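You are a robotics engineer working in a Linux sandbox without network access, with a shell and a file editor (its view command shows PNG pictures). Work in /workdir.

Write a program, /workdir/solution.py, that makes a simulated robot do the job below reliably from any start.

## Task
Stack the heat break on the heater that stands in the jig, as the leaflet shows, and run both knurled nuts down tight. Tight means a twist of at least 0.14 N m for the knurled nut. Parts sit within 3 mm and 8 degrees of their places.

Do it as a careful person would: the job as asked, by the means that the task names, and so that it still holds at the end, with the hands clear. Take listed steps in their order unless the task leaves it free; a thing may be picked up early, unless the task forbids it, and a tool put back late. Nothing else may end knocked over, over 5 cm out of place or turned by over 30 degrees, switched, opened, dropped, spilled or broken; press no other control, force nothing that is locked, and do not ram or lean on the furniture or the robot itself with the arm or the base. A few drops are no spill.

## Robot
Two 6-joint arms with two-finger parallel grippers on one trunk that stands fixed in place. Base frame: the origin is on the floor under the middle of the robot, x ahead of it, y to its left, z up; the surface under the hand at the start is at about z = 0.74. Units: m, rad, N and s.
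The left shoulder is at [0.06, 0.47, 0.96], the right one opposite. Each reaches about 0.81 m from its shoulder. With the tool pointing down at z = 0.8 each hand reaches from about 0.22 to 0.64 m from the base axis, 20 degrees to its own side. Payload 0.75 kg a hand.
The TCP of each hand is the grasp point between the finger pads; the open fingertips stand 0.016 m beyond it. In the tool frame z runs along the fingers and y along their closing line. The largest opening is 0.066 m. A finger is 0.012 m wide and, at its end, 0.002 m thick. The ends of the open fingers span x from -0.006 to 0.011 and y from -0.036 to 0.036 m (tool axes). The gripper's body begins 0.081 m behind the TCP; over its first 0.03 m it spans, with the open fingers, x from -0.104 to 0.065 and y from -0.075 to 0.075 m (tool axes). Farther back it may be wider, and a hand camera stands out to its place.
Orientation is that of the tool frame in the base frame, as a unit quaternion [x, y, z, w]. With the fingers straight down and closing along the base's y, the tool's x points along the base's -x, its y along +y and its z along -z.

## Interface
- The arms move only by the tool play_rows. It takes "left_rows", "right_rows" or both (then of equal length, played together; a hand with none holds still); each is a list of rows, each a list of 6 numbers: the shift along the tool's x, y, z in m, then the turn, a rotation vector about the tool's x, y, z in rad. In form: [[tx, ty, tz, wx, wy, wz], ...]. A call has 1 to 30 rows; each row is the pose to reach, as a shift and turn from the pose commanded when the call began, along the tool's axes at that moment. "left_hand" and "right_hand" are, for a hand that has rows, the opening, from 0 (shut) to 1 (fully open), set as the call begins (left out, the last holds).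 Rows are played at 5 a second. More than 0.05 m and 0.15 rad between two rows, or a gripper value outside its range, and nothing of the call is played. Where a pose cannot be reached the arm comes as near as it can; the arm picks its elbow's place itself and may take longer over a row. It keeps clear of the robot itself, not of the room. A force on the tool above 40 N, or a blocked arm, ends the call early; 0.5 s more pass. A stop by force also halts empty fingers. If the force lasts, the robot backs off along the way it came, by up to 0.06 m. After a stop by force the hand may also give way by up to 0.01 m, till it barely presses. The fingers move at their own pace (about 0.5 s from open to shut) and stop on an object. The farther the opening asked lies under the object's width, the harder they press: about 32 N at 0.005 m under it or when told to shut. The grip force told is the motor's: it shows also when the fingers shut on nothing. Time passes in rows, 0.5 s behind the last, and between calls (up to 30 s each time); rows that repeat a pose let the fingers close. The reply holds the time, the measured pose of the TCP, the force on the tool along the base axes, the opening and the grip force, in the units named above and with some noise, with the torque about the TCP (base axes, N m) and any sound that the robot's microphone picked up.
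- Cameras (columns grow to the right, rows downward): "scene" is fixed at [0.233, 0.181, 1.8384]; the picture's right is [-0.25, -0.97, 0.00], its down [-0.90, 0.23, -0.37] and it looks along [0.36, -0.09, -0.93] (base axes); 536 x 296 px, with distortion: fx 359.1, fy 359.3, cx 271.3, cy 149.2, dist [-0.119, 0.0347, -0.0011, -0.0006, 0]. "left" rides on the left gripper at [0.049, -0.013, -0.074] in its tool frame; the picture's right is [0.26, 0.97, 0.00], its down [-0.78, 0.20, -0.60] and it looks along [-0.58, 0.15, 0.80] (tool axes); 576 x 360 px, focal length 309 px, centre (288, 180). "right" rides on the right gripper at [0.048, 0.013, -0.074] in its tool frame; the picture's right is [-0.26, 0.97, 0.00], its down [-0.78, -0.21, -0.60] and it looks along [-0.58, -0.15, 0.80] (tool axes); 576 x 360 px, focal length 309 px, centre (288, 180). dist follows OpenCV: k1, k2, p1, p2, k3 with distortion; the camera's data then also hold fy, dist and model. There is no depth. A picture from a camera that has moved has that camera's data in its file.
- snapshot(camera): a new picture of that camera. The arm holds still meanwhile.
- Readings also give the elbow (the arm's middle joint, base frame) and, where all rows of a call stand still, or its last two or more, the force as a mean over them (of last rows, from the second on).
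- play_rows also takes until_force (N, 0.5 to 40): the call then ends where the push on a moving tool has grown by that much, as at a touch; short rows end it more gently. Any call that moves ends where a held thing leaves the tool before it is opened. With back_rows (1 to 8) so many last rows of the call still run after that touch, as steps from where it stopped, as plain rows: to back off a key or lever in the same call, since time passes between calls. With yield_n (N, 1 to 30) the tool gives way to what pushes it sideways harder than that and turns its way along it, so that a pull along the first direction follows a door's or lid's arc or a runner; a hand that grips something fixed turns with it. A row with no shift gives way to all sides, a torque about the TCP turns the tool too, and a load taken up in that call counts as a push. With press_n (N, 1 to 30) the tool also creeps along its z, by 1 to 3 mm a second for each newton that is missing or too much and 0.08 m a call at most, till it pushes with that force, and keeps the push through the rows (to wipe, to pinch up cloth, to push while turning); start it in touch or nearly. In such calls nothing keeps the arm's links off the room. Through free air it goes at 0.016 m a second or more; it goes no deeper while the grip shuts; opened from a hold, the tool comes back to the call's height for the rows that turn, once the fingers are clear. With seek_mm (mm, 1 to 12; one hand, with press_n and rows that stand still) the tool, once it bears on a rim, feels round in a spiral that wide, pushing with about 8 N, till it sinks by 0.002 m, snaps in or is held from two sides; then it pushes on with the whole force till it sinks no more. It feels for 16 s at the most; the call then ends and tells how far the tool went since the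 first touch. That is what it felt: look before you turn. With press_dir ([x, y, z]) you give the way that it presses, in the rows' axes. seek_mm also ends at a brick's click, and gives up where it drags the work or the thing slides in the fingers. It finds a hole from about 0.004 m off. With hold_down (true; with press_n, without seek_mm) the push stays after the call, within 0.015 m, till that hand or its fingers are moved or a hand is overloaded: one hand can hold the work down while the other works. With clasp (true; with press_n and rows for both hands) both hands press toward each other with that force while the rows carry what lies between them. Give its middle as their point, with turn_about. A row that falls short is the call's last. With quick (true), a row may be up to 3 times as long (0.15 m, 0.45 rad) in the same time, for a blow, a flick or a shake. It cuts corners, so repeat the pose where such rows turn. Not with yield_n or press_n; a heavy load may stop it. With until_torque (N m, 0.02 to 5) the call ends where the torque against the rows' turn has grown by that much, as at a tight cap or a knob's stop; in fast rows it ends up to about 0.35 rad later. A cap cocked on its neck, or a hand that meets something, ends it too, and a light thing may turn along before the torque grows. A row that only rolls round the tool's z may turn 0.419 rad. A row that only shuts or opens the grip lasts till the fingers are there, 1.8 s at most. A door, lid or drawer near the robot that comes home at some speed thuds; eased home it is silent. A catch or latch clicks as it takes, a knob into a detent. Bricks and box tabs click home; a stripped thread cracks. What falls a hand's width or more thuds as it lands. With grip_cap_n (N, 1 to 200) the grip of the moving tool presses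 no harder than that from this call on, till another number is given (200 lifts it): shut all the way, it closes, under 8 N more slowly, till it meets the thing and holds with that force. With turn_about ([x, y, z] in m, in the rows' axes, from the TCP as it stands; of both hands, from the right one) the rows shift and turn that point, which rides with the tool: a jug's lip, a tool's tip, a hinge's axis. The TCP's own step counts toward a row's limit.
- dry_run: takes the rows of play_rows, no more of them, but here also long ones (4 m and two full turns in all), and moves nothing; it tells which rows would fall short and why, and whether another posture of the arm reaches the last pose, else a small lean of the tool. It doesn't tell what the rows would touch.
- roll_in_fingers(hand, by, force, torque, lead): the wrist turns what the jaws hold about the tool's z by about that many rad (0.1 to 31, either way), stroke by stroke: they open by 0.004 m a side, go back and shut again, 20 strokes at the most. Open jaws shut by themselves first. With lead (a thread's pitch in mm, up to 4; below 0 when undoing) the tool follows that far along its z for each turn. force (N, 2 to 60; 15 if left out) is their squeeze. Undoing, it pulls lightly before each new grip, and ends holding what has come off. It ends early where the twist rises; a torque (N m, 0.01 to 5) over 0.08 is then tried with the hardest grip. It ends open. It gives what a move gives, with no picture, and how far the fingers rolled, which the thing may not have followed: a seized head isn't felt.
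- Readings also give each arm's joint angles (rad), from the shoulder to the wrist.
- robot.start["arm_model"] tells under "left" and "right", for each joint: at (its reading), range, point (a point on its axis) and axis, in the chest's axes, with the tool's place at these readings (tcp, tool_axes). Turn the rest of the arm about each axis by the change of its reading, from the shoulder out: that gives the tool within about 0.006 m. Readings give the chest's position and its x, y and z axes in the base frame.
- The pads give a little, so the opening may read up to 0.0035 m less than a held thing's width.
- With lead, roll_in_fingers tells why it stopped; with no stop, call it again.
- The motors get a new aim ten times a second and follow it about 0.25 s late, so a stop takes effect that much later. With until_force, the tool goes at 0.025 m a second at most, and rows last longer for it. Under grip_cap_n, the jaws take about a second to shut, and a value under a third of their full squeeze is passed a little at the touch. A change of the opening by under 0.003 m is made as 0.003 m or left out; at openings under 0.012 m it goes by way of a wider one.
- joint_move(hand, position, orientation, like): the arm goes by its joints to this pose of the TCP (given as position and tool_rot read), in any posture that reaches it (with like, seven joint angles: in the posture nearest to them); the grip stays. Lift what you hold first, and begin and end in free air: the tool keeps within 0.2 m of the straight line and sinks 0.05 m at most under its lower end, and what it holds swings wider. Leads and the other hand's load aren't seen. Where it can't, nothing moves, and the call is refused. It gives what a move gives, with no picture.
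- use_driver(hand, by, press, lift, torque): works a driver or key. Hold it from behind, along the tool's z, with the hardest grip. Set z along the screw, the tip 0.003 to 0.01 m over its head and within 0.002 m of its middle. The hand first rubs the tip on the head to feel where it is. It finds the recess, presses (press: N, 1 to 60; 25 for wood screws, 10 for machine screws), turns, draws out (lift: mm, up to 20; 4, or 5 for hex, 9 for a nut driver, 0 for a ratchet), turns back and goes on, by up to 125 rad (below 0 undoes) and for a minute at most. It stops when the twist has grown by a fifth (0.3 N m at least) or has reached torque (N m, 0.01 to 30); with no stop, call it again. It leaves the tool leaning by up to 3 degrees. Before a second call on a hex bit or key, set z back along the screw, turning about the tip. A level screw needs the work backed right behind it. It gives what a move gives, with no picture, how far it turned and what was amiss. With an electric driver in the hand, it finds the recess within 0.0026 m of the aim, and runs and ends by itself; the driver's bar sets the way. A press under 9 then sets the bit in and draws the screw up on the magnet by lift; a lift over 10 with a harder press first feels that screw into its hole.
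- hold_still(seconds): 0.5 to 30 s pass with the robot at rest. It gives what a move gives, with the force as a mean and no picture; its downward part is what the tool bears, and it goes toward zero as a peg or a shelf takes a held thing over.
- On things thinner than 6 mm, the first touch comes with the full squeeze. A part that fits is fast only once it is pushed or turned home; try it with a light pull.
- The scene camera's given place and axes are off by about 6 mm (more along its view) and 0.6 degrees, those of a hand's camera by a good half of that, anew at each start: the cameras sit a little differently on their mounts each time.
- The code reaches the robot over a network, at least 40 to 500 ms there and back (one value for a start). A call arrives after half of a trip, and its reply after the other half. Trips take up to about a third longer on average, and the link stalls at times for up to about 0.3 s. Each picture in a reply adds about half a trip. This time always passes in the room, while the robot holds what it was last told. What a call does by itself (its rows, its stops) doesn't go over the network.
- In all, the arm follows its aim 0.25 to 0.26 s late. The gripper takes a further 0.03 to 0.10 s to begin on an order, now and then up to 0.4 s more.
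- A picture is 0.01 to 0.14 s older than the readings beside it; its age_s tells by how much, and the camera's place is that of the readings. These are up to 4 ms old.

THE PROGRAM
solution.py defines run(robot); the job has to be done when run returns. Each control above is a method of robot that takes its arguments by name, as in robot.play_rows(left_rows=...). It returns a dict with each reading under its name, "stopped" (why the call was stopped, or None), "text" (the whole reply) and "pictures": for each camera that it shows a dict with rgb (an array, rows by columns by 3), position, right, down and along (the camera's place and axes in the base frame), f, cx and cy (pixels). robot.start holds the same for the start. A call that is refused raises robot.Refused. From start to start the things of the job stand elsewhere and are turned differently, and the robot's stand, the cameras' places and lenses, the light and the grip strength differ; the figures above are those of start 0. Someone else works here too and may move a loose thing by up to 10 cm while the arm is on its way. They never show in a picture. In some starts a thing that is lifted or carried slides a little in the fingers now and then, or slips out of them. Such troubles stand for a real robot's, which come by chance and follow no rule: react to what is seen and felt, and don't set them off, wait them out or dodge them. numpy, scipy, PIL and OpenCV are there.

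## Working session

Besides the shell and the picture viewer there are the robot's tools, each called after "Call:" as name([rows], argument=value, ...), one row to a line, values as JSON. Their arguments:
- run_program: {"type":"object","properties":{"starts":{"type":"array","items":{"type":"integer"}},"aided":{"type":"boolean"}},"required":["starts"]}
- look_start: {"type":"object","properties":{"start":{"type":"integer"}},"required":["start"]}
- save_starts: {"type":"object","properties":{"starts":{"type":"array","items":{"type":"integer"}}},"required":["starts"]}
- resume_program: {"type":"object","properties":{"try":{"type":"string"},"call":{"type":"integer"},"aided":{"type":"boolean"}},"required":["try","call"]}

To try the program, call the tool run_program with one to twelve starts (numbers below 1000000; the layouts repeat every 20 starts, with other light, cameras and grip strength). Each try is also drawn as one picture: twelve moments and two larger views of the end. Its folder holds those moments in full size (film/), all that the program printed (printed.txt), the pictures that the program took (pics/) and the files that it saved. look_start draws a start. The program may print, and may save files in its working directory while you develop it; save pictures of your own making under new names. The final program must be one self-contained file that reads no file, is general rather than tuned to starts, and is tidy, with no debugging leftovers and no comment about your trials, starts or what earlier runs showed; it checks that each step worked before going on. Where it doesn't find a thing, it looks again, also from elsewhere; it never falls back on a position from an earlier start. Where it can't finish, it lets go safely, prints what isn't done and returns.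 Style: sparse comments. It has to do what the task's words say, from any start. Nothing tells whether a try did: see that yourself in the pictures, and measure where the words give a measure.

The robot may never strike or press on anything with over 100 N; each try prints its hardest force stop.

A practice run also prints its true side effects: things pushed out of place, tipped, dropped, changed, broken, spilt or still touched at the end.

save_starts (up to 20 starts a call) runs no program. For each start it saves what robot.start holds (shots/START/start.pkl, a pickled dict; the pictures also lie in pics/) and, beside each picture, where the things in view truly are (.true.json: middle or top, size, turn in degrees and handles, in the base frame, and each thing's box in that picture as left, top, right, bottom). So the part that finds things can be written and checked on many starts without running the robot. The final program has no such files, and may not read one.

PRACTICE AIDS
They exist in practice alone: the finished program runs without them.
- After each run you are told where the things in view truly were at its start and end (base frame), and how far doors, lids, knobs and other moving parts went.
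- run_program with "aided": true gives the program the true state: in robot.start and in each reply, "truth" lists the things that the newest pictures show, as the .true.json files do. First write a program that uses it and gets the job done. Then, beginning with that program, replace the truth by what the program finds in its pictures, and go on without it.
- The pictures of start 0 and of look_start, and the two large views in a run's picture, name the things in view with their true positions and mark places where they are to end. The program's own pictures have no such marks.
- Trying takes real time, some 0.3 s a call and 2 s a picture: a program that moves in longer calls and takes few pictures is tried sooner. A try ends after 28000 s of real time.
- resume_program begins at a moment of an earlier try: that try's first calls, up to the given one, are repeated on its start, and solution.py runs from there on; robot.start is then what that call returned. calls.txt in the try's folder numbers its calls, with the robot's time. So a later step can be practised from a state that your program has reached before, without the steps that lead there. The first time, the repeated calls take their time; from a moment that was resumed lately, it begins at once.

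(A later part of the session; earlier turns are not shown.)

Call:
run_program(starts=[0,2,3,5,7,8,10,11,12,13,14,15])

```text
start 0: the program ran to its end; ended at 96 s after 43 calls; force stops 0; side effects: none; picture: runs/018_start0/film.png
truly, at the start (base frame, m): brown fibre ring middle [0.619, 0.122, 0.763], turned -90.0 degrees; steel backing ring middle [0.619, 0.212, 0.763], turned -90.0 degrees; black fibre ring middle [0.619, -0.138, 0.763], turned -90.0 degrees; thick black collar middle [0.619, -0.228, 0.756], turned -90.0 degrees; ceramic spacer middle [0.529, 0.112, 0.757], turned -90.0 degrees; ceramic spacer middle [0.529, 0.162, 0.757], turned -90.0 degrees; ceramic spacer middle [0.474, 0.112, 0.757], turned -90.0 degrees; ceramic spacer middle [0.474, 0.162, 0.757], turned -90.0 degrees; red terminal sleeve middle [0.529, 0.217, 0.762], turned -90.0 degrees; wide washer middle [0.529, -0.128, 0.763], turned -90.0 degrees; red terminal sleeve middle [0.474, 0.217, 0.762], turned -90.0 degrees; wide washer middle [0.474, -0.128, 0.763], turned -90.0 degrees; knurled nut middle [0.529, -0.193, 0.756], turned -90.0 degrees; knurled nut middle [0.474, -0.193, 0.756], turned -90.0 degrees; upright heater middle [0.554, -0.008, 0.85], turned -90.0 degrees; heat break kit board middle [0.544, -0.008, 0.798], turned -90.0 degrees
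truly, at the end (base frame, m): brown fibre ring middle [0.619, 0.122, 0.763], turned -90.0 degrees; steel backing ring middle [0.619, 0.212, 0.763], turned -90.0 degrees; black fibre ring middle [0.619, -0.138, 0.763], turned -90.0 degrees; thick black collar middle [0.619, -0.228, 0.756], turned -90.0 degrees; ceramic spacer middle [0.529, 0.112, 0.757], turned -90.0 degrees; ceramic spacer middle [0.529, 0.162, 0.757], turned -90.0 degrees; ceramic spacer middle [0.474, 0.112, 0.757], turned -90.0 degrees; ceramic spacer middle [0.474, 0.162, 0.757], turned -90.0 degrees; red terminal sleeve middle [0.529, 0.217, 0.762], turned -90.0 degrees; wide washer middle [0.529, -0.128, 0.763], turned -90.0 degrees; red terminal sleeve middle [0.474, 0.217, 0.762], turned -90.0 degrees; knurled nut middle [0.529, -0.193, 0.756], turned -90.0 degrees; knurled nut middle [0.474, -0.193, 0.756], turned -90.0 degrees

start 2: the program ran to its end; ended at 98 s after 43 calls; force stops 0; side effects: none; picture: runs/018_start2/film.png
truly, at the start (base frame, m): brown fibre ring middle [0.619, 0.122, 0.763], turned -90.0 degrees; steel backing ring middle [0.619, 0.212, 0.763], turned -90.0 degrees; black fibre ring middle [0.619, -0.138, 0.763], turned -90.0 degrees; thick black collar middle [0.619, -0.228, 0.756], turned -90.0 degrees; ceramic spacer middle [0.529, 0.112, 0.757], turned -90.0 degrees; ceramic spacer middle [0.529, 0.162, 0.757], turned -90.0 degrees; ceramic spacer middle [0.474, 0.112, 0.757], turned -90.0 degrees; ceramic spacer middle [0.474, 0.162, 0.757], turned -90.0 degrees; red terminal sleeve middle [0.529, 0.217, 0.762], turned -90.0 degrees; red terminal sleeve middle [0.474, 0.217, 0.762], turned -90.0 degrees; wide washer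 middle [0.474, -0.128, 0.763], turned -90.0 degrees; knurled nut middle [0.529, -0.193, 0.756], turned -90.0 degrees; knurled nut middle [0.474, -0.193, 0.756], turned -90.0 degrees; upright heater middle [0.554, -0.008, 0.85], turned -90.0 degrees; heat break kit board middle [0.544, -0.008, 0.798], turned -90.0 degrees
truly, at the end (base frame, m): brown fibre ring middle [0.619, 0.122, 0.763], turned -90.0 degrees; steel backing ring middle [0.619, 0.212, 0.763], turned -90.0 degrees; black fibre ring middle [0.619, -0.138, 0.763], turned -90.0 degrees; thick black collar middle [0.619, -0.228, 0.756], turned -90.0 degrees; ceramic spacer middle [0.529, 0.112, 0.757], turned -90.0 degrees; ceramic spacer middle [0.529, 0.162, 0.757], turned -90.0 degrees; ceramic spacer middle [0.474, 0.112, 0.757], turned -90.0 degrees; ceramic spacer middle [0.474, 0.162, 0.757], turned -90.0 degrees; red terminal sleeve middle [0.529, 0.217, 0.762], turned -90.0 degrees; wide washer middle [0.529, -0.128, 0.763], turned -90.0 degrees; red terminal sleeve middle [0.474, 0.217, 0.762], turned -90.0 degrees; knurled nut middle [0.529, -0.193, 0.756], turned -90.0 degrees; knurled nut middle [0.474, -0.193, 0.756], turned -90.0 degrees

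start 3: the program ran to its end; ended at 95 s after 43 calls; force stops 0; side effects: none; picture: runs/018_start3/film.png
truly, at the start (base frame, m): brown fibre ring middle [0.619, 0.122, 0.763], turned -90.0 degrees; steel backing ring middle [0.619, 0.212, 0.763], turned -90.0 degrees; black fibre ring middle [0.619, -0.138, 0.763], turned -90.0 degrees; thick black collar middle [0.619, -0.228, 0.756], turned -90.0 degrees; ceramic spacer middle [0.529, 0.112, 0.757], turned -90.0 degrees; ceramic spacer middle [0.529, 0.162, 0.757], turned -90.0 degrees; ceramic spacer middle [0.474, 0.112, 0.757], turned -90.0 degrees; ceramic spacer middle [0.474, 0.162, 0.757], turned -90.0 degrees; red terminal sleeve middle [0.529, 0.217, 0.762], turned -90.0 degrees; wide washer middle [0.529, -0.128, 0.763], turned -90.0 degrees; red terminal sleeve middle [0.474, 0.217, 0.762], turned -90.0 degrees; wide washer middle [0.474, -0.128, 0.763], turned -90.0 degrees; knurled nut middle [0.529, -0.193, 0.756], turned -90.0 degrees; knurled nut middle [0.474, -0.193, 0.756], turned -90.0 degrees; upright heater middle [0.554, -0.008, 0.85], turned -90.0 degrees; heat break kit board middle [0.544, -0.008, 0.798], turned -90.0 degrees
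truly, at the end (base frame, m): brown fibre ring middle [0.619, 0.122, 0.763], turned -90.0 degrees; steel backing ring middle [0.619, 0.212, 0.763], turned -90.0 degrees; black fibre ring middle [0.619, -0.138, 0.763], turned -90.0 degrees; thick black collar middle [0.619, -0.228, 0.756], turned -90.0 degrees; ceramic spacer middle [0.529, 0.112, 0.757], turned -90.0 degrees; ceramic spacer middle [0.529, 0.162, 0.757], turned -90.0 degrees; ceramic spacer middle [0.474, 0.112, 0.757], turned -90.0 degrees; ceramic spacer middle [0.474, 0.162, 0.757], turned -90.0 degrees; red terminal sleeve middle [0.529, 0.217, 0.762], turned -90.0 degrees; wide washer middle [0.529, -0.128, 0.763], turned -90.0 degrees; red terminal sleeve middle [0.474, 0.217, 0.762], turned -90.0 degrees; wide washer middle [0.474, -0.128, 0.763], turned -90.0 degrees; knurled nut middle [0.529, -0.193, 0.756], turned -90.0 degrees; knurled nut middle [0.474, -0.193, 0.756], turned -90.0 degrees

start 5: the program ran to its end; ended at 94 s after 43 calls; force stops 0; side effects: none; picture: runs/018_start5/film.png
truly, at the start (base frame, m): brown fibre ring middle [0.619, 0.122, 0.763], turned -90.0 degrees; steel backing ring middle [0.619, 0.212, 0.763], turned -90.0 degrees; black fibre ring middle [0.619, -0.138, 0.763], turned -90.0 degrees; thick black collar middle [0.619, -0.228, 0.756], turned -90.0 degrees; ceramic spacer middle [0.529, 0.112, 0.757], turned -90.0 degrees; ceramic spacer middle [0.529, 0.162, 0.757], turned -90.0 degrees; ceramic spacer middle [0.474, 0.112, 0.757], turned -90.0 degrees; ceramic spacer middle [0.474, 0.162, 0.757], turned -90.0 degrees; red terminal sleeve middle [0.529, 0.217, 0.762], turned -90.0 degrees; wide washer middle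 [0.529, -0.128, 0.763], turned -90.0 degrees; red terminal sleeve middle [0.474, 0.217, 0.762], turned -90.0 degrees; wide washer middle [0.474, -0.128, 0.763], turned -90.0 degrees; knurled nut middle [0.529, -0.193, 0.756], turned -90.0 degrees; knurled nut middle [0.474, -0.193, 0.756], turned -90.0 degrees; small die middle [0.439, 0.769, 0.754], turned -90.0 degrees; bolt tub middle [0.524, 0.694, 0.755], turned -90.0 degrees
truly, at the end (base frame, m): brown fibre ring middle [0.619, 0.122, 0.763], turned -90.0 degrees; steel backing ring middle [0.619, 0.212, 0.763], turned -90.0 degrees; black fibre ring middle [0.619, -0.138, 0.763], turned -90.0 degrees; thick black collar middle [0.619, -0.228, 0.756], turned -90.0 degrees; ceramic spacer middle [0.529, 0.112, 0.757], turned -90.0 degrees; ceramic spacer middle [0.529, 0.162, 0.757], turned -90.0 degrees; ceramic spacer middle [0.474, 0.112, 0.757], turned -90.0 degrees; ceramic spacer middle [0.474, 0.162, 0.757], turned -90.0 degrees; red terminal sleeve middle [0.529, 0.217, 0.762], turned -90.0 degrees; wide washer middle [0.529, -0.128, 0.763], turned -90.0 degrees; red terminal sleeve middle [0.474, 0.217, 0.762], turned -90.0 degrees; wide washer middle [0.474, -0.128, 0.763], turned -90.0 degrees; knurled nut middle [0.529, -0.193, 0.756], turned -90.0 degrees; knurled nut middle [0.474, -0.193, 0.756], turned -90.0 degrees

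start 7: the program ran to its end; ended at 113 s after 43 calls; force stops 0; side effects: none; picture: runs/018_start7/film.png
truly, at the start (base frame, m): brown fibre ring middle [0.619, 0.122, 0.763], turned -90.0 degrees; steel backing ring middle [0.619, 0.212, 0.763], turned -90.0 degrees; black fibre ring middle [0.619, -0.138, 0.763], turned -90.0 degrees; thick black collar middle [0.619, -0.228, 0.756], turned -90.0 degrees; ceramic spacer middle [0.529, 0.112, 0.757], turned -90.0 degrees; ceramic spacer middle [0.529, 0.162, 0.757], turned -90.0 degrees; ceramic spacer middle [0.474, 0.112, 0.757], turned -90.0 degrees; ceramic spacer middle [0.474, 0.162, 0.757], turned -90.0 degrees; red terminal sleeve middle [0.529, 0.217, 0.762], turned -90.0 degrees; wide washer middle [0.529, -0.128, 0.763], turned -90.0 degrees; red terminal sleeve middle [0.474, 0.217, 0.762], turned -90.0 degrees; wide washer middle [0.474, -0.128, 0.763], turned -90.0 degrees; knurled nut middle [0.529, -0.193, 0.756], turned -90.0 degrees; knurled nut middle [0.474, -0.193, 0.756], turned -90.0 degrees; upright heater middle [0.554, -0.008, 0.85], turned -90.0 degrees; heat break kit board middle [0.544, -0.008, 0.798], turned -90.0 degrees
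truly, at the end (base frame, m): brown fibre ring middle [0.619, 0.122, 0.763], turned -90.0 degrees; steel backing ring middle [0.619, 0.212, 0.763], turned -90.0 degrees; black fibre ring middle [0.619, -0.138, 0.763], turned -90.0 degrees; thick black collar middle [0.619, -0.228, 0.756], turned -90.0 degrees; ceramic spacer middle [0.529, 0.112, 0.757], turned -90.0 degrees; ceramic spacer middle [0.529, 0.162, 0.757], turned -90.0 degrees; ceramic spacer middle [0.474, 0.112, 0.757], turned -90.0 degrees; ceramic spacer middle [0.474, 0.162, 0.757], turned -90.0 degrees; red terminal sleeve middle [0.529, 0.217, 0.762], turned -90.0 degrees; wide washer middle [0.529, -0.128, 0.763], turned -90.0 degrees; red terminal sleeve middle [0.474, 0.217, 0.762], turned -90.0 degrees; wide washer middle [0.474, -0.128, 0.763], turned -90.0 degrees; knurled nut middle [0.529, -0.193, 0.756], turned -90.0 degrees; knurled nut middle [0.474, -0.193, 0.756], turned -90.0 degrees

start 8: the program ran to its end; ended at 114 s after 43 calls; force stops 0; side effects: none; picture: runs/018_start8/film.png
truly, at the start (base frame, m): brown fibre ring middle [0.619, 0.122, 0.763], turned -90.0 degrees; steel backing ring middle [0.619, 0.212, 0.763], turned -90.0 degrees; black fibre ring middle [0.619, -0.138, 0.763], turned -90.0 degrees; thick black collar middle [0.619, -0.228, 0.756], turned -90.0 degrees; wide washer middle [0.529, -0.128, 0.763], turned -90.0 degrees; knurled nut middle [0.529, -0.193, 0.756], turned -90.0 degrees; knurled nut middle [0.474, -0.193, 0.756], turned -90.0 degrees; small die middle [0.439, 0.769, 0.754], turned -90.0 degrees; bolt tub middle [0.524, 0.694, 0.755], turned -90.0 degrees; medium die middle [0.524, 0.769, 0.755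], turned -90.0 degrees; upright heater middle [0.554, -0.008, 0.85], turned -90.0 degrees; large die middle [0.614, 0.769, 0.756], turned -90.0 degrees; heat break kit board middle [0.544, -0.008, 0.798], turned -90.0 degrees
truly, at the end (base frame, m): brown fibre ring middle [0.619, 0.122, 0.763], turned -90.0 degrees; steel backing ring middle [0.619, 0.212, 0.763], turned -90.0 degrees; black fibre ring middle [0.619, -0.138, 0.763], turned -90.0 degrees; thick black collar middle [0.619, -0.228, 0.756], turned -90.0 degrees; ceramic spacer middle [0.529, 0.112, 0.757], turned -90.0 degrees; ceramic spacer middle [0.529, 0.162, 0.757], turned -90.0 degrees; ceramic spacer middle [0.474, 0.112, 0.757], turned -90.0 degrees; ceramic spacer middle [0.474, 0.162, 0.757], turned -90.0 degrees; red terminal sleeve middle [0.529, 0.217, 0.762], turned -90.0 degrees; wide washer middle [0.529, -0.128, 0.763], turned -90.0 degrees; red terminal sleeve middle [0.474, 0.217, 0.762], turned -90.0 degrees; wide washer middle [0.474, -0.128, 0.763], turned -90.0 degrees; knurled nut middle [0.529, -0.193, 0.756], turned -90.0 degrees; knurled nut middle [0.474, -0.193, 0.756], turned -90.0 degrees

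start 10: the program ran to its end; ended at 98 s after 43 calls; force stops 0; side effects: none; picture: runs/018_start10/film.png
truly, at the start (base frame, m): brown fibre ring middle [0.619, 0.122, 0.763], turned -90.0 degrees; steel backing ring middle [0.619, 0.212, 0.763], turned -90.0 degrees; black fibre ring middle [0.619, -0.138, 0.763], turned -90.0 degrees; thick black collar middle [0.619, -0.228, 0.756], turned -90.0 degrees; ceramic spacer middle [0.529, 0.112, 0.757], turned -90.0 degrees; ceramic spacer middle [0.529, 0.162, 0.757], turned -90.0 degrees; ceramic spacer middle [0.474, 0.112, 0.757], turned -90.0 degrees; ceramic spacer middle [0.474, 0.162, 0.757], turned -90.0 degrees; red terminal sleeve middle [0.529, 0.217, 0.762], turned -90.0 degrees; wide washer middle [0.529, -0.128, 0.763], turned -90.0 degrees; red terminal sleeve middle [0.474, 0.217, 0.762], turned -90.0 degrees; wide washer middle [0.474, -0.128, 0.763], turned -90.0 degrees; knurled nut middle [0.529, -0.193, 0.756], turned -90.0 degrees; knurled nut middle [0.474, -0.193, 0.756], turned -90.0 degrees; upright heater middle [0.554, -0.008, 0.85], turned -90.0 degrees; heat break kit board middle [0.544, -0.008, 0.798], turned -90.0 degrees
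truly, at the end (base frame, m): brown fibre ring middle [0.619, 0.122, 0.763], turned -90.0 degrees; steel backing ring middle [0.619, 0.212, 0.763], turned -90.0 degrees; black fibre ring middle [0.619, -0.138, 0.763], turned -90.0 degrees; thick black collar middle [0.619, -0.228, 0.756], turned -90.0 degrees; ceramic spacer middle [0.529, 0.112, 0.757], turned -90.0 degrees; ceramic spacer middle [0.529, 0.162, 0.757], turned -90.0 degrees; ceramic spacer middle [0.474, 0.112, 0.757], turned -90.0 degrees; ceramic spacer middle [0.474, 0.162, 0.757], turned -90.0 degrees; red terminal sleeve middle [0.529, 0.217, 0.762], turned -90.0 degrees; wide washer middle [0.529, -0.128, 0.763], turned -90.0 degrees; red terminal sleeve middle [0.474, 0.217, 0.762], turned -90.0 degrees; wide washer middle [0.474, -0.128, 0.763], turned -90.0 degrees; knurled nut middle [0.529, -0.193, 0.756], turned -90.0 degrees; knurled nut middle [0.474, -0.193, 0.756], turned -90.0 degrees

start 11: the program ran to its end; ended at 111 s after 43 calls; force stops 0; side effects: none; picture: runs/018_start11/film.png
truly, at the start (base frame, m): brown fibre ring middle [0.619, 0.122, 0.763], turned -90.0 degrees; steel backing ring middle [0.619, 0.212, 0.763], turned -90.0 degrees; black fibre ring middle [0.619, -0.138, 0.763], turned -90.0 degrees; thick black collar middle [0.619, -0.228, 0.756], turned -90.0 degrees; ceramic spacer middle [0.529, 0.112, 0.757], turned -90.0 degrees; ceramic spacer middle [0.529, 0.162, 0.757], turned -90.0 degrees; ceramic spacer middle [0.474, 0.112, 0.757], turned -90.0 degrees; ceramic spacer middle [0.474, 0.162, 0.757], turned -90.0 degrees; red terminal sleeve middle [0.529, 0.217, 0.762], turned -90.0 degrees; wide washer middle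 [0.529, -0.128, 0.763], turned -90.0 degrees; red terminal sleeve middle [0.474, 0.217, 0.762], turned -90.0 degrees; wide washer middle [0.474, -0.128, 0.763], turned -90.0 degrees; knurled nut middle [0.529, -0.193, 0.756], turned -90.0 degrees; knurled nut middle [0.474, -0.193, 0.756], turned -90.0 degrees; upright heater middle [0.554, -0.008, 0.85], turned -90.0 degrees; heat break kit board middle [0.544, -0.008, 0.798], turned -90.0 degrees
truly, at the end (base frame, m): brown fibre ring middle [0.619, 0.122, 0.763], turned -90.0 degrees; steel backing ring middle [0.619, 0.212, 0.763], turned -90.0 degrees; black fibre ring middle [0.619, -0.138, 0.763], turned -90.0 degrees; thick black collar middle [0.619, -0.228, 0.756], turned -90.0 degrees; ceramic spacer middle [0.529, 0.112, 0.757], turned -90.0 degrees; ceramic spacer middle [0.529, 0.162, 0.757], turned -90.0 degrees; ceramic spacer middle [0.474, 0.112, 0.757], turned -90.0 degrees; ceramic spacer middle [0.474, 0.162, 0.757], turned -90.0 degrees; red terminal sleeve middle [0.529, 0.217, 0.762], turned -90.0 degrees; wide washer middle [0.529, -0.128, 0.763], turned -90.0 degrees; red terminal sleeve middle [0.474, 0.217, 0.762], turned -90.0 degrees; wide washer middle [0.474, -0.128, 0.763], turned -90.0 degrees; knurled nut middle [0.529, -0.193, 0.756], turned -90.0 degrees; knurled nut middle [0.474, -0.193, 0.756], turned -90.0 degrees

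start 12: the program ran to its end; ended at 105 s after 43 calls; force stops 0; side effects: none; picture: runs/018_start12/film.png
truly, at the start (base frame, m): brown fibre ring middle [0.619, 0.122, 0.763], turned -90.0 degrees; steel backing ring middle [0.619, 0.212, 0.763], turned -90.0 degrees; black fibre ring middle [0.619, -0.138, 0.763], turned -90.0 degrees; thick black collar middle [0.619, -0.228, 0.756], turned -90.0 degrees; ceramic spacer middle [0.529, 0.112, 0.757], turned -90.0 degrees; ceramic spacer middle [0.529, 0.162, 0.757], turned -90.0 degrees; ceramic spacer middle [0.474, 0.112, 0.757], turned -90.0 degrees; ceramic spacer middle [0.474, 0.162, 0.757], turned -90.0 degrees; red terminal sleeve middle [0.529, 0.217, 0.762], turned -90.0 degrees; wide washer middle [0.529, -0.128, 0.763], turned -90.0 degrees; red terminal sleeve middle [0.474, 0.217, 0.762], turned -90.0 degrees; wide washer middle [0.474, -0.128, 0.763], turned -90.0 degrees; knurled nut middle [0.529, -0.193, 0.756], turned -90.0 degrees; knurled nut middle [0.474, -0.193, 0.756], turned -90.0 degrees; upright heater middle [0.554, -0.008, 0.85], turned -90.0 degrees; heat break kit board middle [0.544, -0.008, 0.798], turned -90.0 degrees
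truly, at the end (base frame, m): brown fibre ring middle [0.619, 0.122, 0.763], turned -90.0 degrees; steel backing ring middle [0.619, 0.212, 0.763], turned -90.0 degrees; black fibre ring middle [0.619, -0.138, 0.763], turned -90.0 degrees; thick black collar middle [0.619, -0.228, 0.756], turned -90.0 degrees; ceramic spacer middle [0.529, 0.112, 0.757], turned -90.0 degrees; ceramic spacer middle [0.529, 0.162, 0.757], turned -90.0 degrees; ceramic spacer middle [0.474, 0.112, 0.757], turned -90.0 degrees; ceramic spacer middle [0.474, 0.162, 0.757], turned -90.0 degrees; red terminal sleeve middle [0.529, 0.217, 0.762], turned -90.0 degrees; wide washer middle [0.529, -0.128, 0.763], turned -90.0 degrees; red terminal sleeve middle [0.474, 0.217, 0.762], turned -90.0 degrees; knurled nut middle [0.529, -0.193, 0.756], turned -90.0 degrees; knurled nut middle [0.474, -0.193, 0.756], turned -90.0 degrees

start 13: the program ran to its end; ended at 104 s after 43 calls; force stops 0; side effects: none; picture: runs/018_start13/film.png
truly, at the start (base frame, m): brown fibre ring middle [0.619, 0.122, 0.763], turned -90.0 degrees; steel backing ring middle [0.619, 0.212, 0.763], turned -90.0 degrees; black fibre ring middle [0.619, -0.138, 0.763], turned -90.0 degrees; thick black collar middle [0.619, -0.228, 0.756], turned -90.0 degrees; ceramic spacer middle [0.529, 0.112, 0.757], turned -90.0 degrees; ceramic spacer middle [0.529, 0.162, 0.757], turned -90.0 degrees; ceramic spacer middle [0.474, 0.112, 0.757], turned -90.0 degrees; ceramic spacer middle [0.474, 0.162, 0.757], turned -90.0 degrees; red terminal sleeve middle [0.529, 0.217, 0.762], turned -90.0 degrees; red terminal sleeve middle [0.474, 0.217, 0.762], turned -90.0 degrees; wide washer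 middle [0.474, -0.128, 0.763], turned -90.0 degrees; knurled nut middle [0.529, -0.193, 0.756], turned -90.0 degrees; knurled nut middle [0.474, -0.193, 0.756], turned -90.0 degrees; upright heater middle [0.554, -0.008, 0.85], turned -90.0 degrees; heat break kit board middle [0.544, -0.008, 0.798], turned -90.0 degrees
truly, at the end (base frame, m): brown fibre ring middle [0.619, 0.122, 0.763], turned -90.0 degrees; steel backing ring middle [0.619, 0.212, 0.763], turned -90.0 degrees; black fibre ring middle [0.619, -0.138, 0.763], turned -90.0 degrees; thick black collar middle [0.619, -0.228, 0.756], turned -90.0 degrees; ceramic spacer middle [0.529, 0.112, 0.757], turned -90.0 degrees; ceramic spacer middle [0.529, 0.162, 0.757], turned -90.0 degrees; ceramic spacer middle [0.474, 0.112, 0.757], turned -90.0 degrees; ceramic spacer middle [0.474, 0.162, 0.757], turned -90.0 degrees; red terminal sleeve middle [0.529, 0.217, 0.762], turned -90.0 degrees; wide washer middle [0.529, -0.128, 0.763], turned -90.0 degrees; red terminal sleeve middle [0.474, 0.217, 0.762], turned -90.0 degrees; wide washer middle [0.474, -0.128, 0.763], turned -90.0 degrees; knurled nut middle [0.529, -0.193, 0.756], turned -90.0 degrees; knurled nut middle [0.474, -0.193, 0.756], turned -90.0 degrees

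start 14: the program ran to its end; ended at 97 s after 43 calls; force stops 0; side effects: none; picture: runs/018_start14/film.png
truly, at the start (base frame, m): brown fibre ring middle [0.619, 0.122, 0.763], turned -90.0 degrees; steel backing ring middle [0.619, 0.212, 0.763], turned -90.0 degrees; black fibre ring middle [0.619, -0.138, 0.763], turned -90.0 degrees; thick black collar middle [0.619, -0.228, 0.756], turned -90.0 degrees; ceramic spacer middle [0.474, 0.112, 0.757], turned -90.0 degrees; red terminal sleeve middle [0.529, 0.217, 0.762], turned -90.0 degrees; red terminal sleeve middle [0.474, 0.217, 0.762], turned -90.0 degrees; knurled nut middle [0.529, -0.193, 0.756], turned -90.0 degrees; knurled nut middle [0.474, -0.193, 0.756], turned -90.0 degrees; small die middle [0.439, 0.769, 0.754], turned -90.0 degrees; bolt tub middle [0.524, 0.694, 0.755], turned -90.0 degrees; medium die middle [0.524, 0.769, 0.755], turned -90.0 degrees; upright heater middle [0.554, -0.008, 0.85], turned -90.0 degrees; large die middle [0.614, 0.769, 0.756], turned -90.0 degrees; heat break kit board middle [0.544, -0.008, 0.798], turned -90.0 degrees
truly, at the end (base frame, m): brown fibre ring middle [0.619, 0.122, 0.763], turned -90.0 degrees; steel backing ring middle [0.619, 0.212, 0.763], turned -90.0 degrees; black fibre ring middle [0.619, -0.138, 0.763], turned -90.0 degrees; thick black collar middle [0.619, -0.228, 0.756], turned -90.0 degrees; ceramic spacer middle [0.529, 0.112, 0.757], turned -90.0 degrees; ceramic spacer middle [0.529, 0.162, 0.757], turned -90.0 degrees; ceramic spacer middle [0.474, 0.112, 0.757], turned -90.0 degrees; ceramic spacer middle [0.474, 0.162, 0.757], turned -90.0 degrees; red terminal sleeve middle [0.529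, 0.217, 0.762], turned -90.0 degrees; wide washer middle [0.529, -0.128, 0.763], turned -90.0 degrees; red terminal sleeve middle [0.474, 0.217, 0.762], turned -90.0 degrees; knurled nut middle [0.529, -0.193, 0.756], turned -90.0 degrees; knurled nut middle [0.474, -0.193, 0.756], turned -90.0 degrees

start 15: the program ran to its end; ended at 96 s after 43 calls; force stops 0; side effects: none; picture: runs/018_start15/film.png
truly, at the start (base frame, m): brown fibre ring middle [0.619, 0.122, 0.763], turned -90.0 degrees; steel backing ring middle [0.619, 0.212, 0.763], turned -90.0 degrees; black fibre ring middle [0.619, -0.138, 0.763], turned -90.0 degrees; thick black collar middle [0.619, -0.228, 0.756], turned -90.0 degrees; ceramic spacer middle [0.529, 0.112, 0.757], turned -90.0 degrees; ceramic spacer middle [0.529, 0.162, 0.757], turned -90.0 degrees; ceramic spacer middle [0.474, 0.112, 0.757], turned -90.0 degrees; ceramic spacer middle [0.474, 0.162, 0.757], turned -90.0 degrees; red terminal sleeve middle [0.529, 0.217, 0.762], turned -90.0 degrees; wide washer middle [0.529, -0.128, 0.763], turned -90.0 degrees; red terminal sleeve middle [0.474, 0.217, 0.762], turned -90.0 degrees; wide washer middle [0.474, -0.128, 0.763], turned -90.0 degrees; knurled nut middle [0.529, -0.193, 0.756], turned -90.0 degrees; knurled nut middle [0.474, -0.193, 0.756], turned -90.0 degrees; upright heater middle [0.554, -0.008, 0.85], turned -90.0 degrees; heat break kit board middle [0.544, -0.008, 0.798], turned -90.0 degrees
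truly, at the end (base frame, m): brown fibre ring middle [0.619, 0.122, 0.763], turned -90.0 degrees; steel backing ring middle [0.619, 0.212, 0.763], turned -90.0 degrees; black fibre ring middle [0.619, -0.138, 0.763], turned -90.0 degrees; thick black collar middle [0.619, -0.228, 0.756], turned -90.0 degrees; ceramic spacer middle [0.529, 0.112, 0.757], turned -90.0 degrees; ceramic spacer middle [0.529, 0.162, 0.757], turned -90.0 degrees; ceramic spacer middle [0.474, 0.112, 0.757], turned -90.0 degrees; ceramic spacer middle [0.474, 0.162, 0.757], turned -90.0 degrees; red terminal sleeve middle [0.529, 0.217, 0.762], turned -90.0 degrees; wide washer middle [0.529, -0.128, 0.763], turned -90.0 degrees; red terminal sleeve middle [0.474, 0.217, 0.762], turned -90.0 degrees; wide washer middle [0.474, -0.128, 0.763], turned -90.0 degrees; knurled nut middle [0.529, -0.193, 0.756], turned -90.0 degrees; knurled nut middle [0.474, -0.193, 0.756], turned -90.0 degrees
```

```bash
cd /workdir; for d in runs/018_*; do echo $d $(head -1 $d/out.txt | cut -c7-) $(tail -1 $d/out.txt | cut -c7-) $(sed -n 2p $d/out.txt) $(grep -c "\] 1 " $d/out.txt); done
```

```text
runs/018_start0 4642.69 4719.12 True [ 0.54 -0. 0.75] -0.27 16
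runs/018_start10 4652.65 4732.08 True [ 0.56 -0.01 0.75] 1.28 16
runs/018_start11 4652.80 4750.56 True [ 0.54 -0.02 0.75] -0.29 12
runs/018_start12 4642.84 4732.18 True [ 0.53 -0.02 0.75] 0.10 13
runs/018_start13 4652.10 4738.92 True [ 0.56 -0.02 0.75] 0.97 13
runs/018_start14 4667.02 4750.52 True [0.55 0. 0.75] 0.16 16
runs/018_start15 4653.52 4735.13 True [ 0.56 -0.01 0.75] 0.15 16
runs/018_start2 4667.30 4750.31 True [ 0.54 -0. 0.75] -0.34 16
runs/018_start3 4667.23 4750.25 True [ 0.54 -0. 0.75] 0.13 16
runs/018_start5 4666.74 4749.06 True [ 0.55 -0. 0.75] -0.26 16
runs/018_start7 4642.78 4739.12 True [ 0.54 -0.02 0.75] -0.03 12
runs/018_start8 4642.69 4727.76 True [ 0.54 -0. 0.75] 0.64 16
```

```bash
cd /workdir && ls -la . src dev && wc -l src/* dev/*.py
```

```text
.:
total 76
drwxr-xr-x  8 agent agent  4096 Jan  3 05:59 .
drwxr-xr-x 22 root  root   4096 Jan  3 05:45 ..
drwxr-xr-x  2 agent agent  4096 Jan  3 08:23 dev
drwxr-xr-x  2 agent agent  4096 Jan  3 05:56 pics
drwxr-xr-x 32 agent agent  4096 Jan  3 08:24 runs
drwxr-xr-x 22 agent agent  4096 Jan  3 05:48 shots
-rw-r--r--  1 agent agent 38135 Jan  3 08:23 solution.py
drwxr-xr-x  2 agent agent  4096 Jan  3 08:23 src
drwxr-xr-x  3 agent agent  4096 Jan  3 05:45 start0

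dev:
total 164
drwxr-xr-x 2 agent agent  4096 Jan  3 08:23 .
drwxr-xr-x 8 agent agent  4096 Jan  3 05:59 ..
-rw-r--r-- 1 agent agent  1140 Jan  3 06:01 G.json
-rw-r--r-- 1 agent agent  2571 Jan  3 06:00 ba.py
-rw-r--r-- 1 agent agent  2105 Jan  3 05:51 base0.py
-rw-r--r-- 1 agent agent  9587 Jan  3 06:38 cell0.py
-rw-r--r-- 1 agent agent  1131 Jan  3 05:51 e1.py
-rw-r--r-- 1 agent agent  2129 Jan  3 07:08 e10m.py
-rw-r--r-- 1 agent agent  3032 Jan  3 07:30 e11m.py
-rw-r--r-- 1 agent agent  3389 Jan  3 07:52 e12m.py
-rw-r--r-- 1 agent agent  1120 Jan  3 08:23 e13.py
-rw-r--r-- 1 agent agent  1707 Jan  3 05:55 e2.py
-rw-r--r-- 1 agent agent  1105 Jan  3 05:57 e3.py
-rw-r--r-- 1 agent agent  1722 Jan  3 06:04 e4.py
-rw-r--r-- 1 agent agent  1600 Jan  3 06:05 e5.py
-rw-r--r-- 1 agent agent   981 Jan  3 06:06 e6.py
-rw-r--r-- 1 agent agent  3431 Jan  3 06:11 e7.py
-rw-r--r-- 1 agent agent 12976 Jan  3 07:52 e8.py
-rw-r--r-- 1 agent agent   408 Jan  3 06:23 e8m.py
-rw-r--r-- 1 agent agent  1701 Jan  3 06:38 e9m.py
-rw-r--r-- 1 agent agent  4290 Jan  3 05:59 geo.py
-rw-r--r-- 1 agent agent  3231 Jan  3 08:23 hook.py
-rw-r--r-- 1 agent agent  2041 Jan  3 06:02 kerr.py
-rw-r--r-- 1 agent agent  2702 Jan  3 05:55 kin.py
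-rw-r--r-- 1 agent agent   781 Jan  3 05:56 lg.py
-rw-r--r-- 1 agent agent   815 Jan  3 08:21 lib.py
-rw-r--r-- 1 agent agent   493 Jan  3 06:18 mk.py
-rw-r--r-- 1 agent agent   696 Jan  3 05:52 mont.py
-rw-r--r-- 1 agent agent  1168 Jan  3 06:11 ov.py
-rw-r--r-- 1 agent agent  6312 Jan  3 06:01 poses4.pkl
-rw-r--r-- 1 agent agent  1921 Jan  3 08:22 shape.py
-rw-r--r-- 1 agent agent  1002 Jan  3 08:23 t.py
-rw-r--r-- 1 agent agent   689 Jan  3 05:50 tri.py
-rw-r--r-- 1 agent agent  2916 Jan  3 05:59 v0.py

src:
total 52
drwxr-xr-x 2 agent agent  4096 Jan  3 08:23 .
drwxr-xr-x 8 agent agent  4096 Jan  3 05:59 ..
-rw-r--r-- 1 agent agent  1932 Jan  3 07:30 a_head.py
-rw-r--r-- 1 agent agent  5572 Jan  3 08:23 b_solids.py
-rw-r--r-- 1 agent agent  2657 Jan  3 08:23 c_kit.py
-rw-r--r-- 1 agent agent 10142 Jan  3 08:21 d_vision.py
-rw-r--r-- 1 agent agent 10670 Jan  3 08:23 e_arm.py
-rw-r--r-- 1 agent agent  2811 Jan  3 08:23 f_cell.py
    78 src/a_head.py
   128 src/b_solids.py
    46 src/c_kit.py
   205 src/d_vision.py
   220 src/e_arm.py
    72 src/f_cell.py
    46 dev/ba.py
    41 dev/base0.py
   138 dev/cell0.py
    28 dev/e1.py
    32 dev/e10m.py
    47 dev/e11m.py
    58 dev/e12m.py
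    16 dev/e13.py
    35 dev/e2.py
    23 dev/e3.py
    34 dev/e4.py
    35 dev/e5.py
    18 dev/e6.py
    54 dev/e7.py
   196 dev/e8.py
    12 dev/e8m.py
    29 dev/e9m.py
    74 dev/geo.py
    66 dev/hook.py
    32 dev/kerr.py
    53 dev/kin.py
    17 dev/lg.py
    13 dev/lib.py
     8 dev/mk.py
    14 dev/mont.py
    17 dev/ov.py
    35 dev/shape.py
    12 dev/t.py
    11 dev/tri.py
    53 dev/v0.py
  1996 total
```

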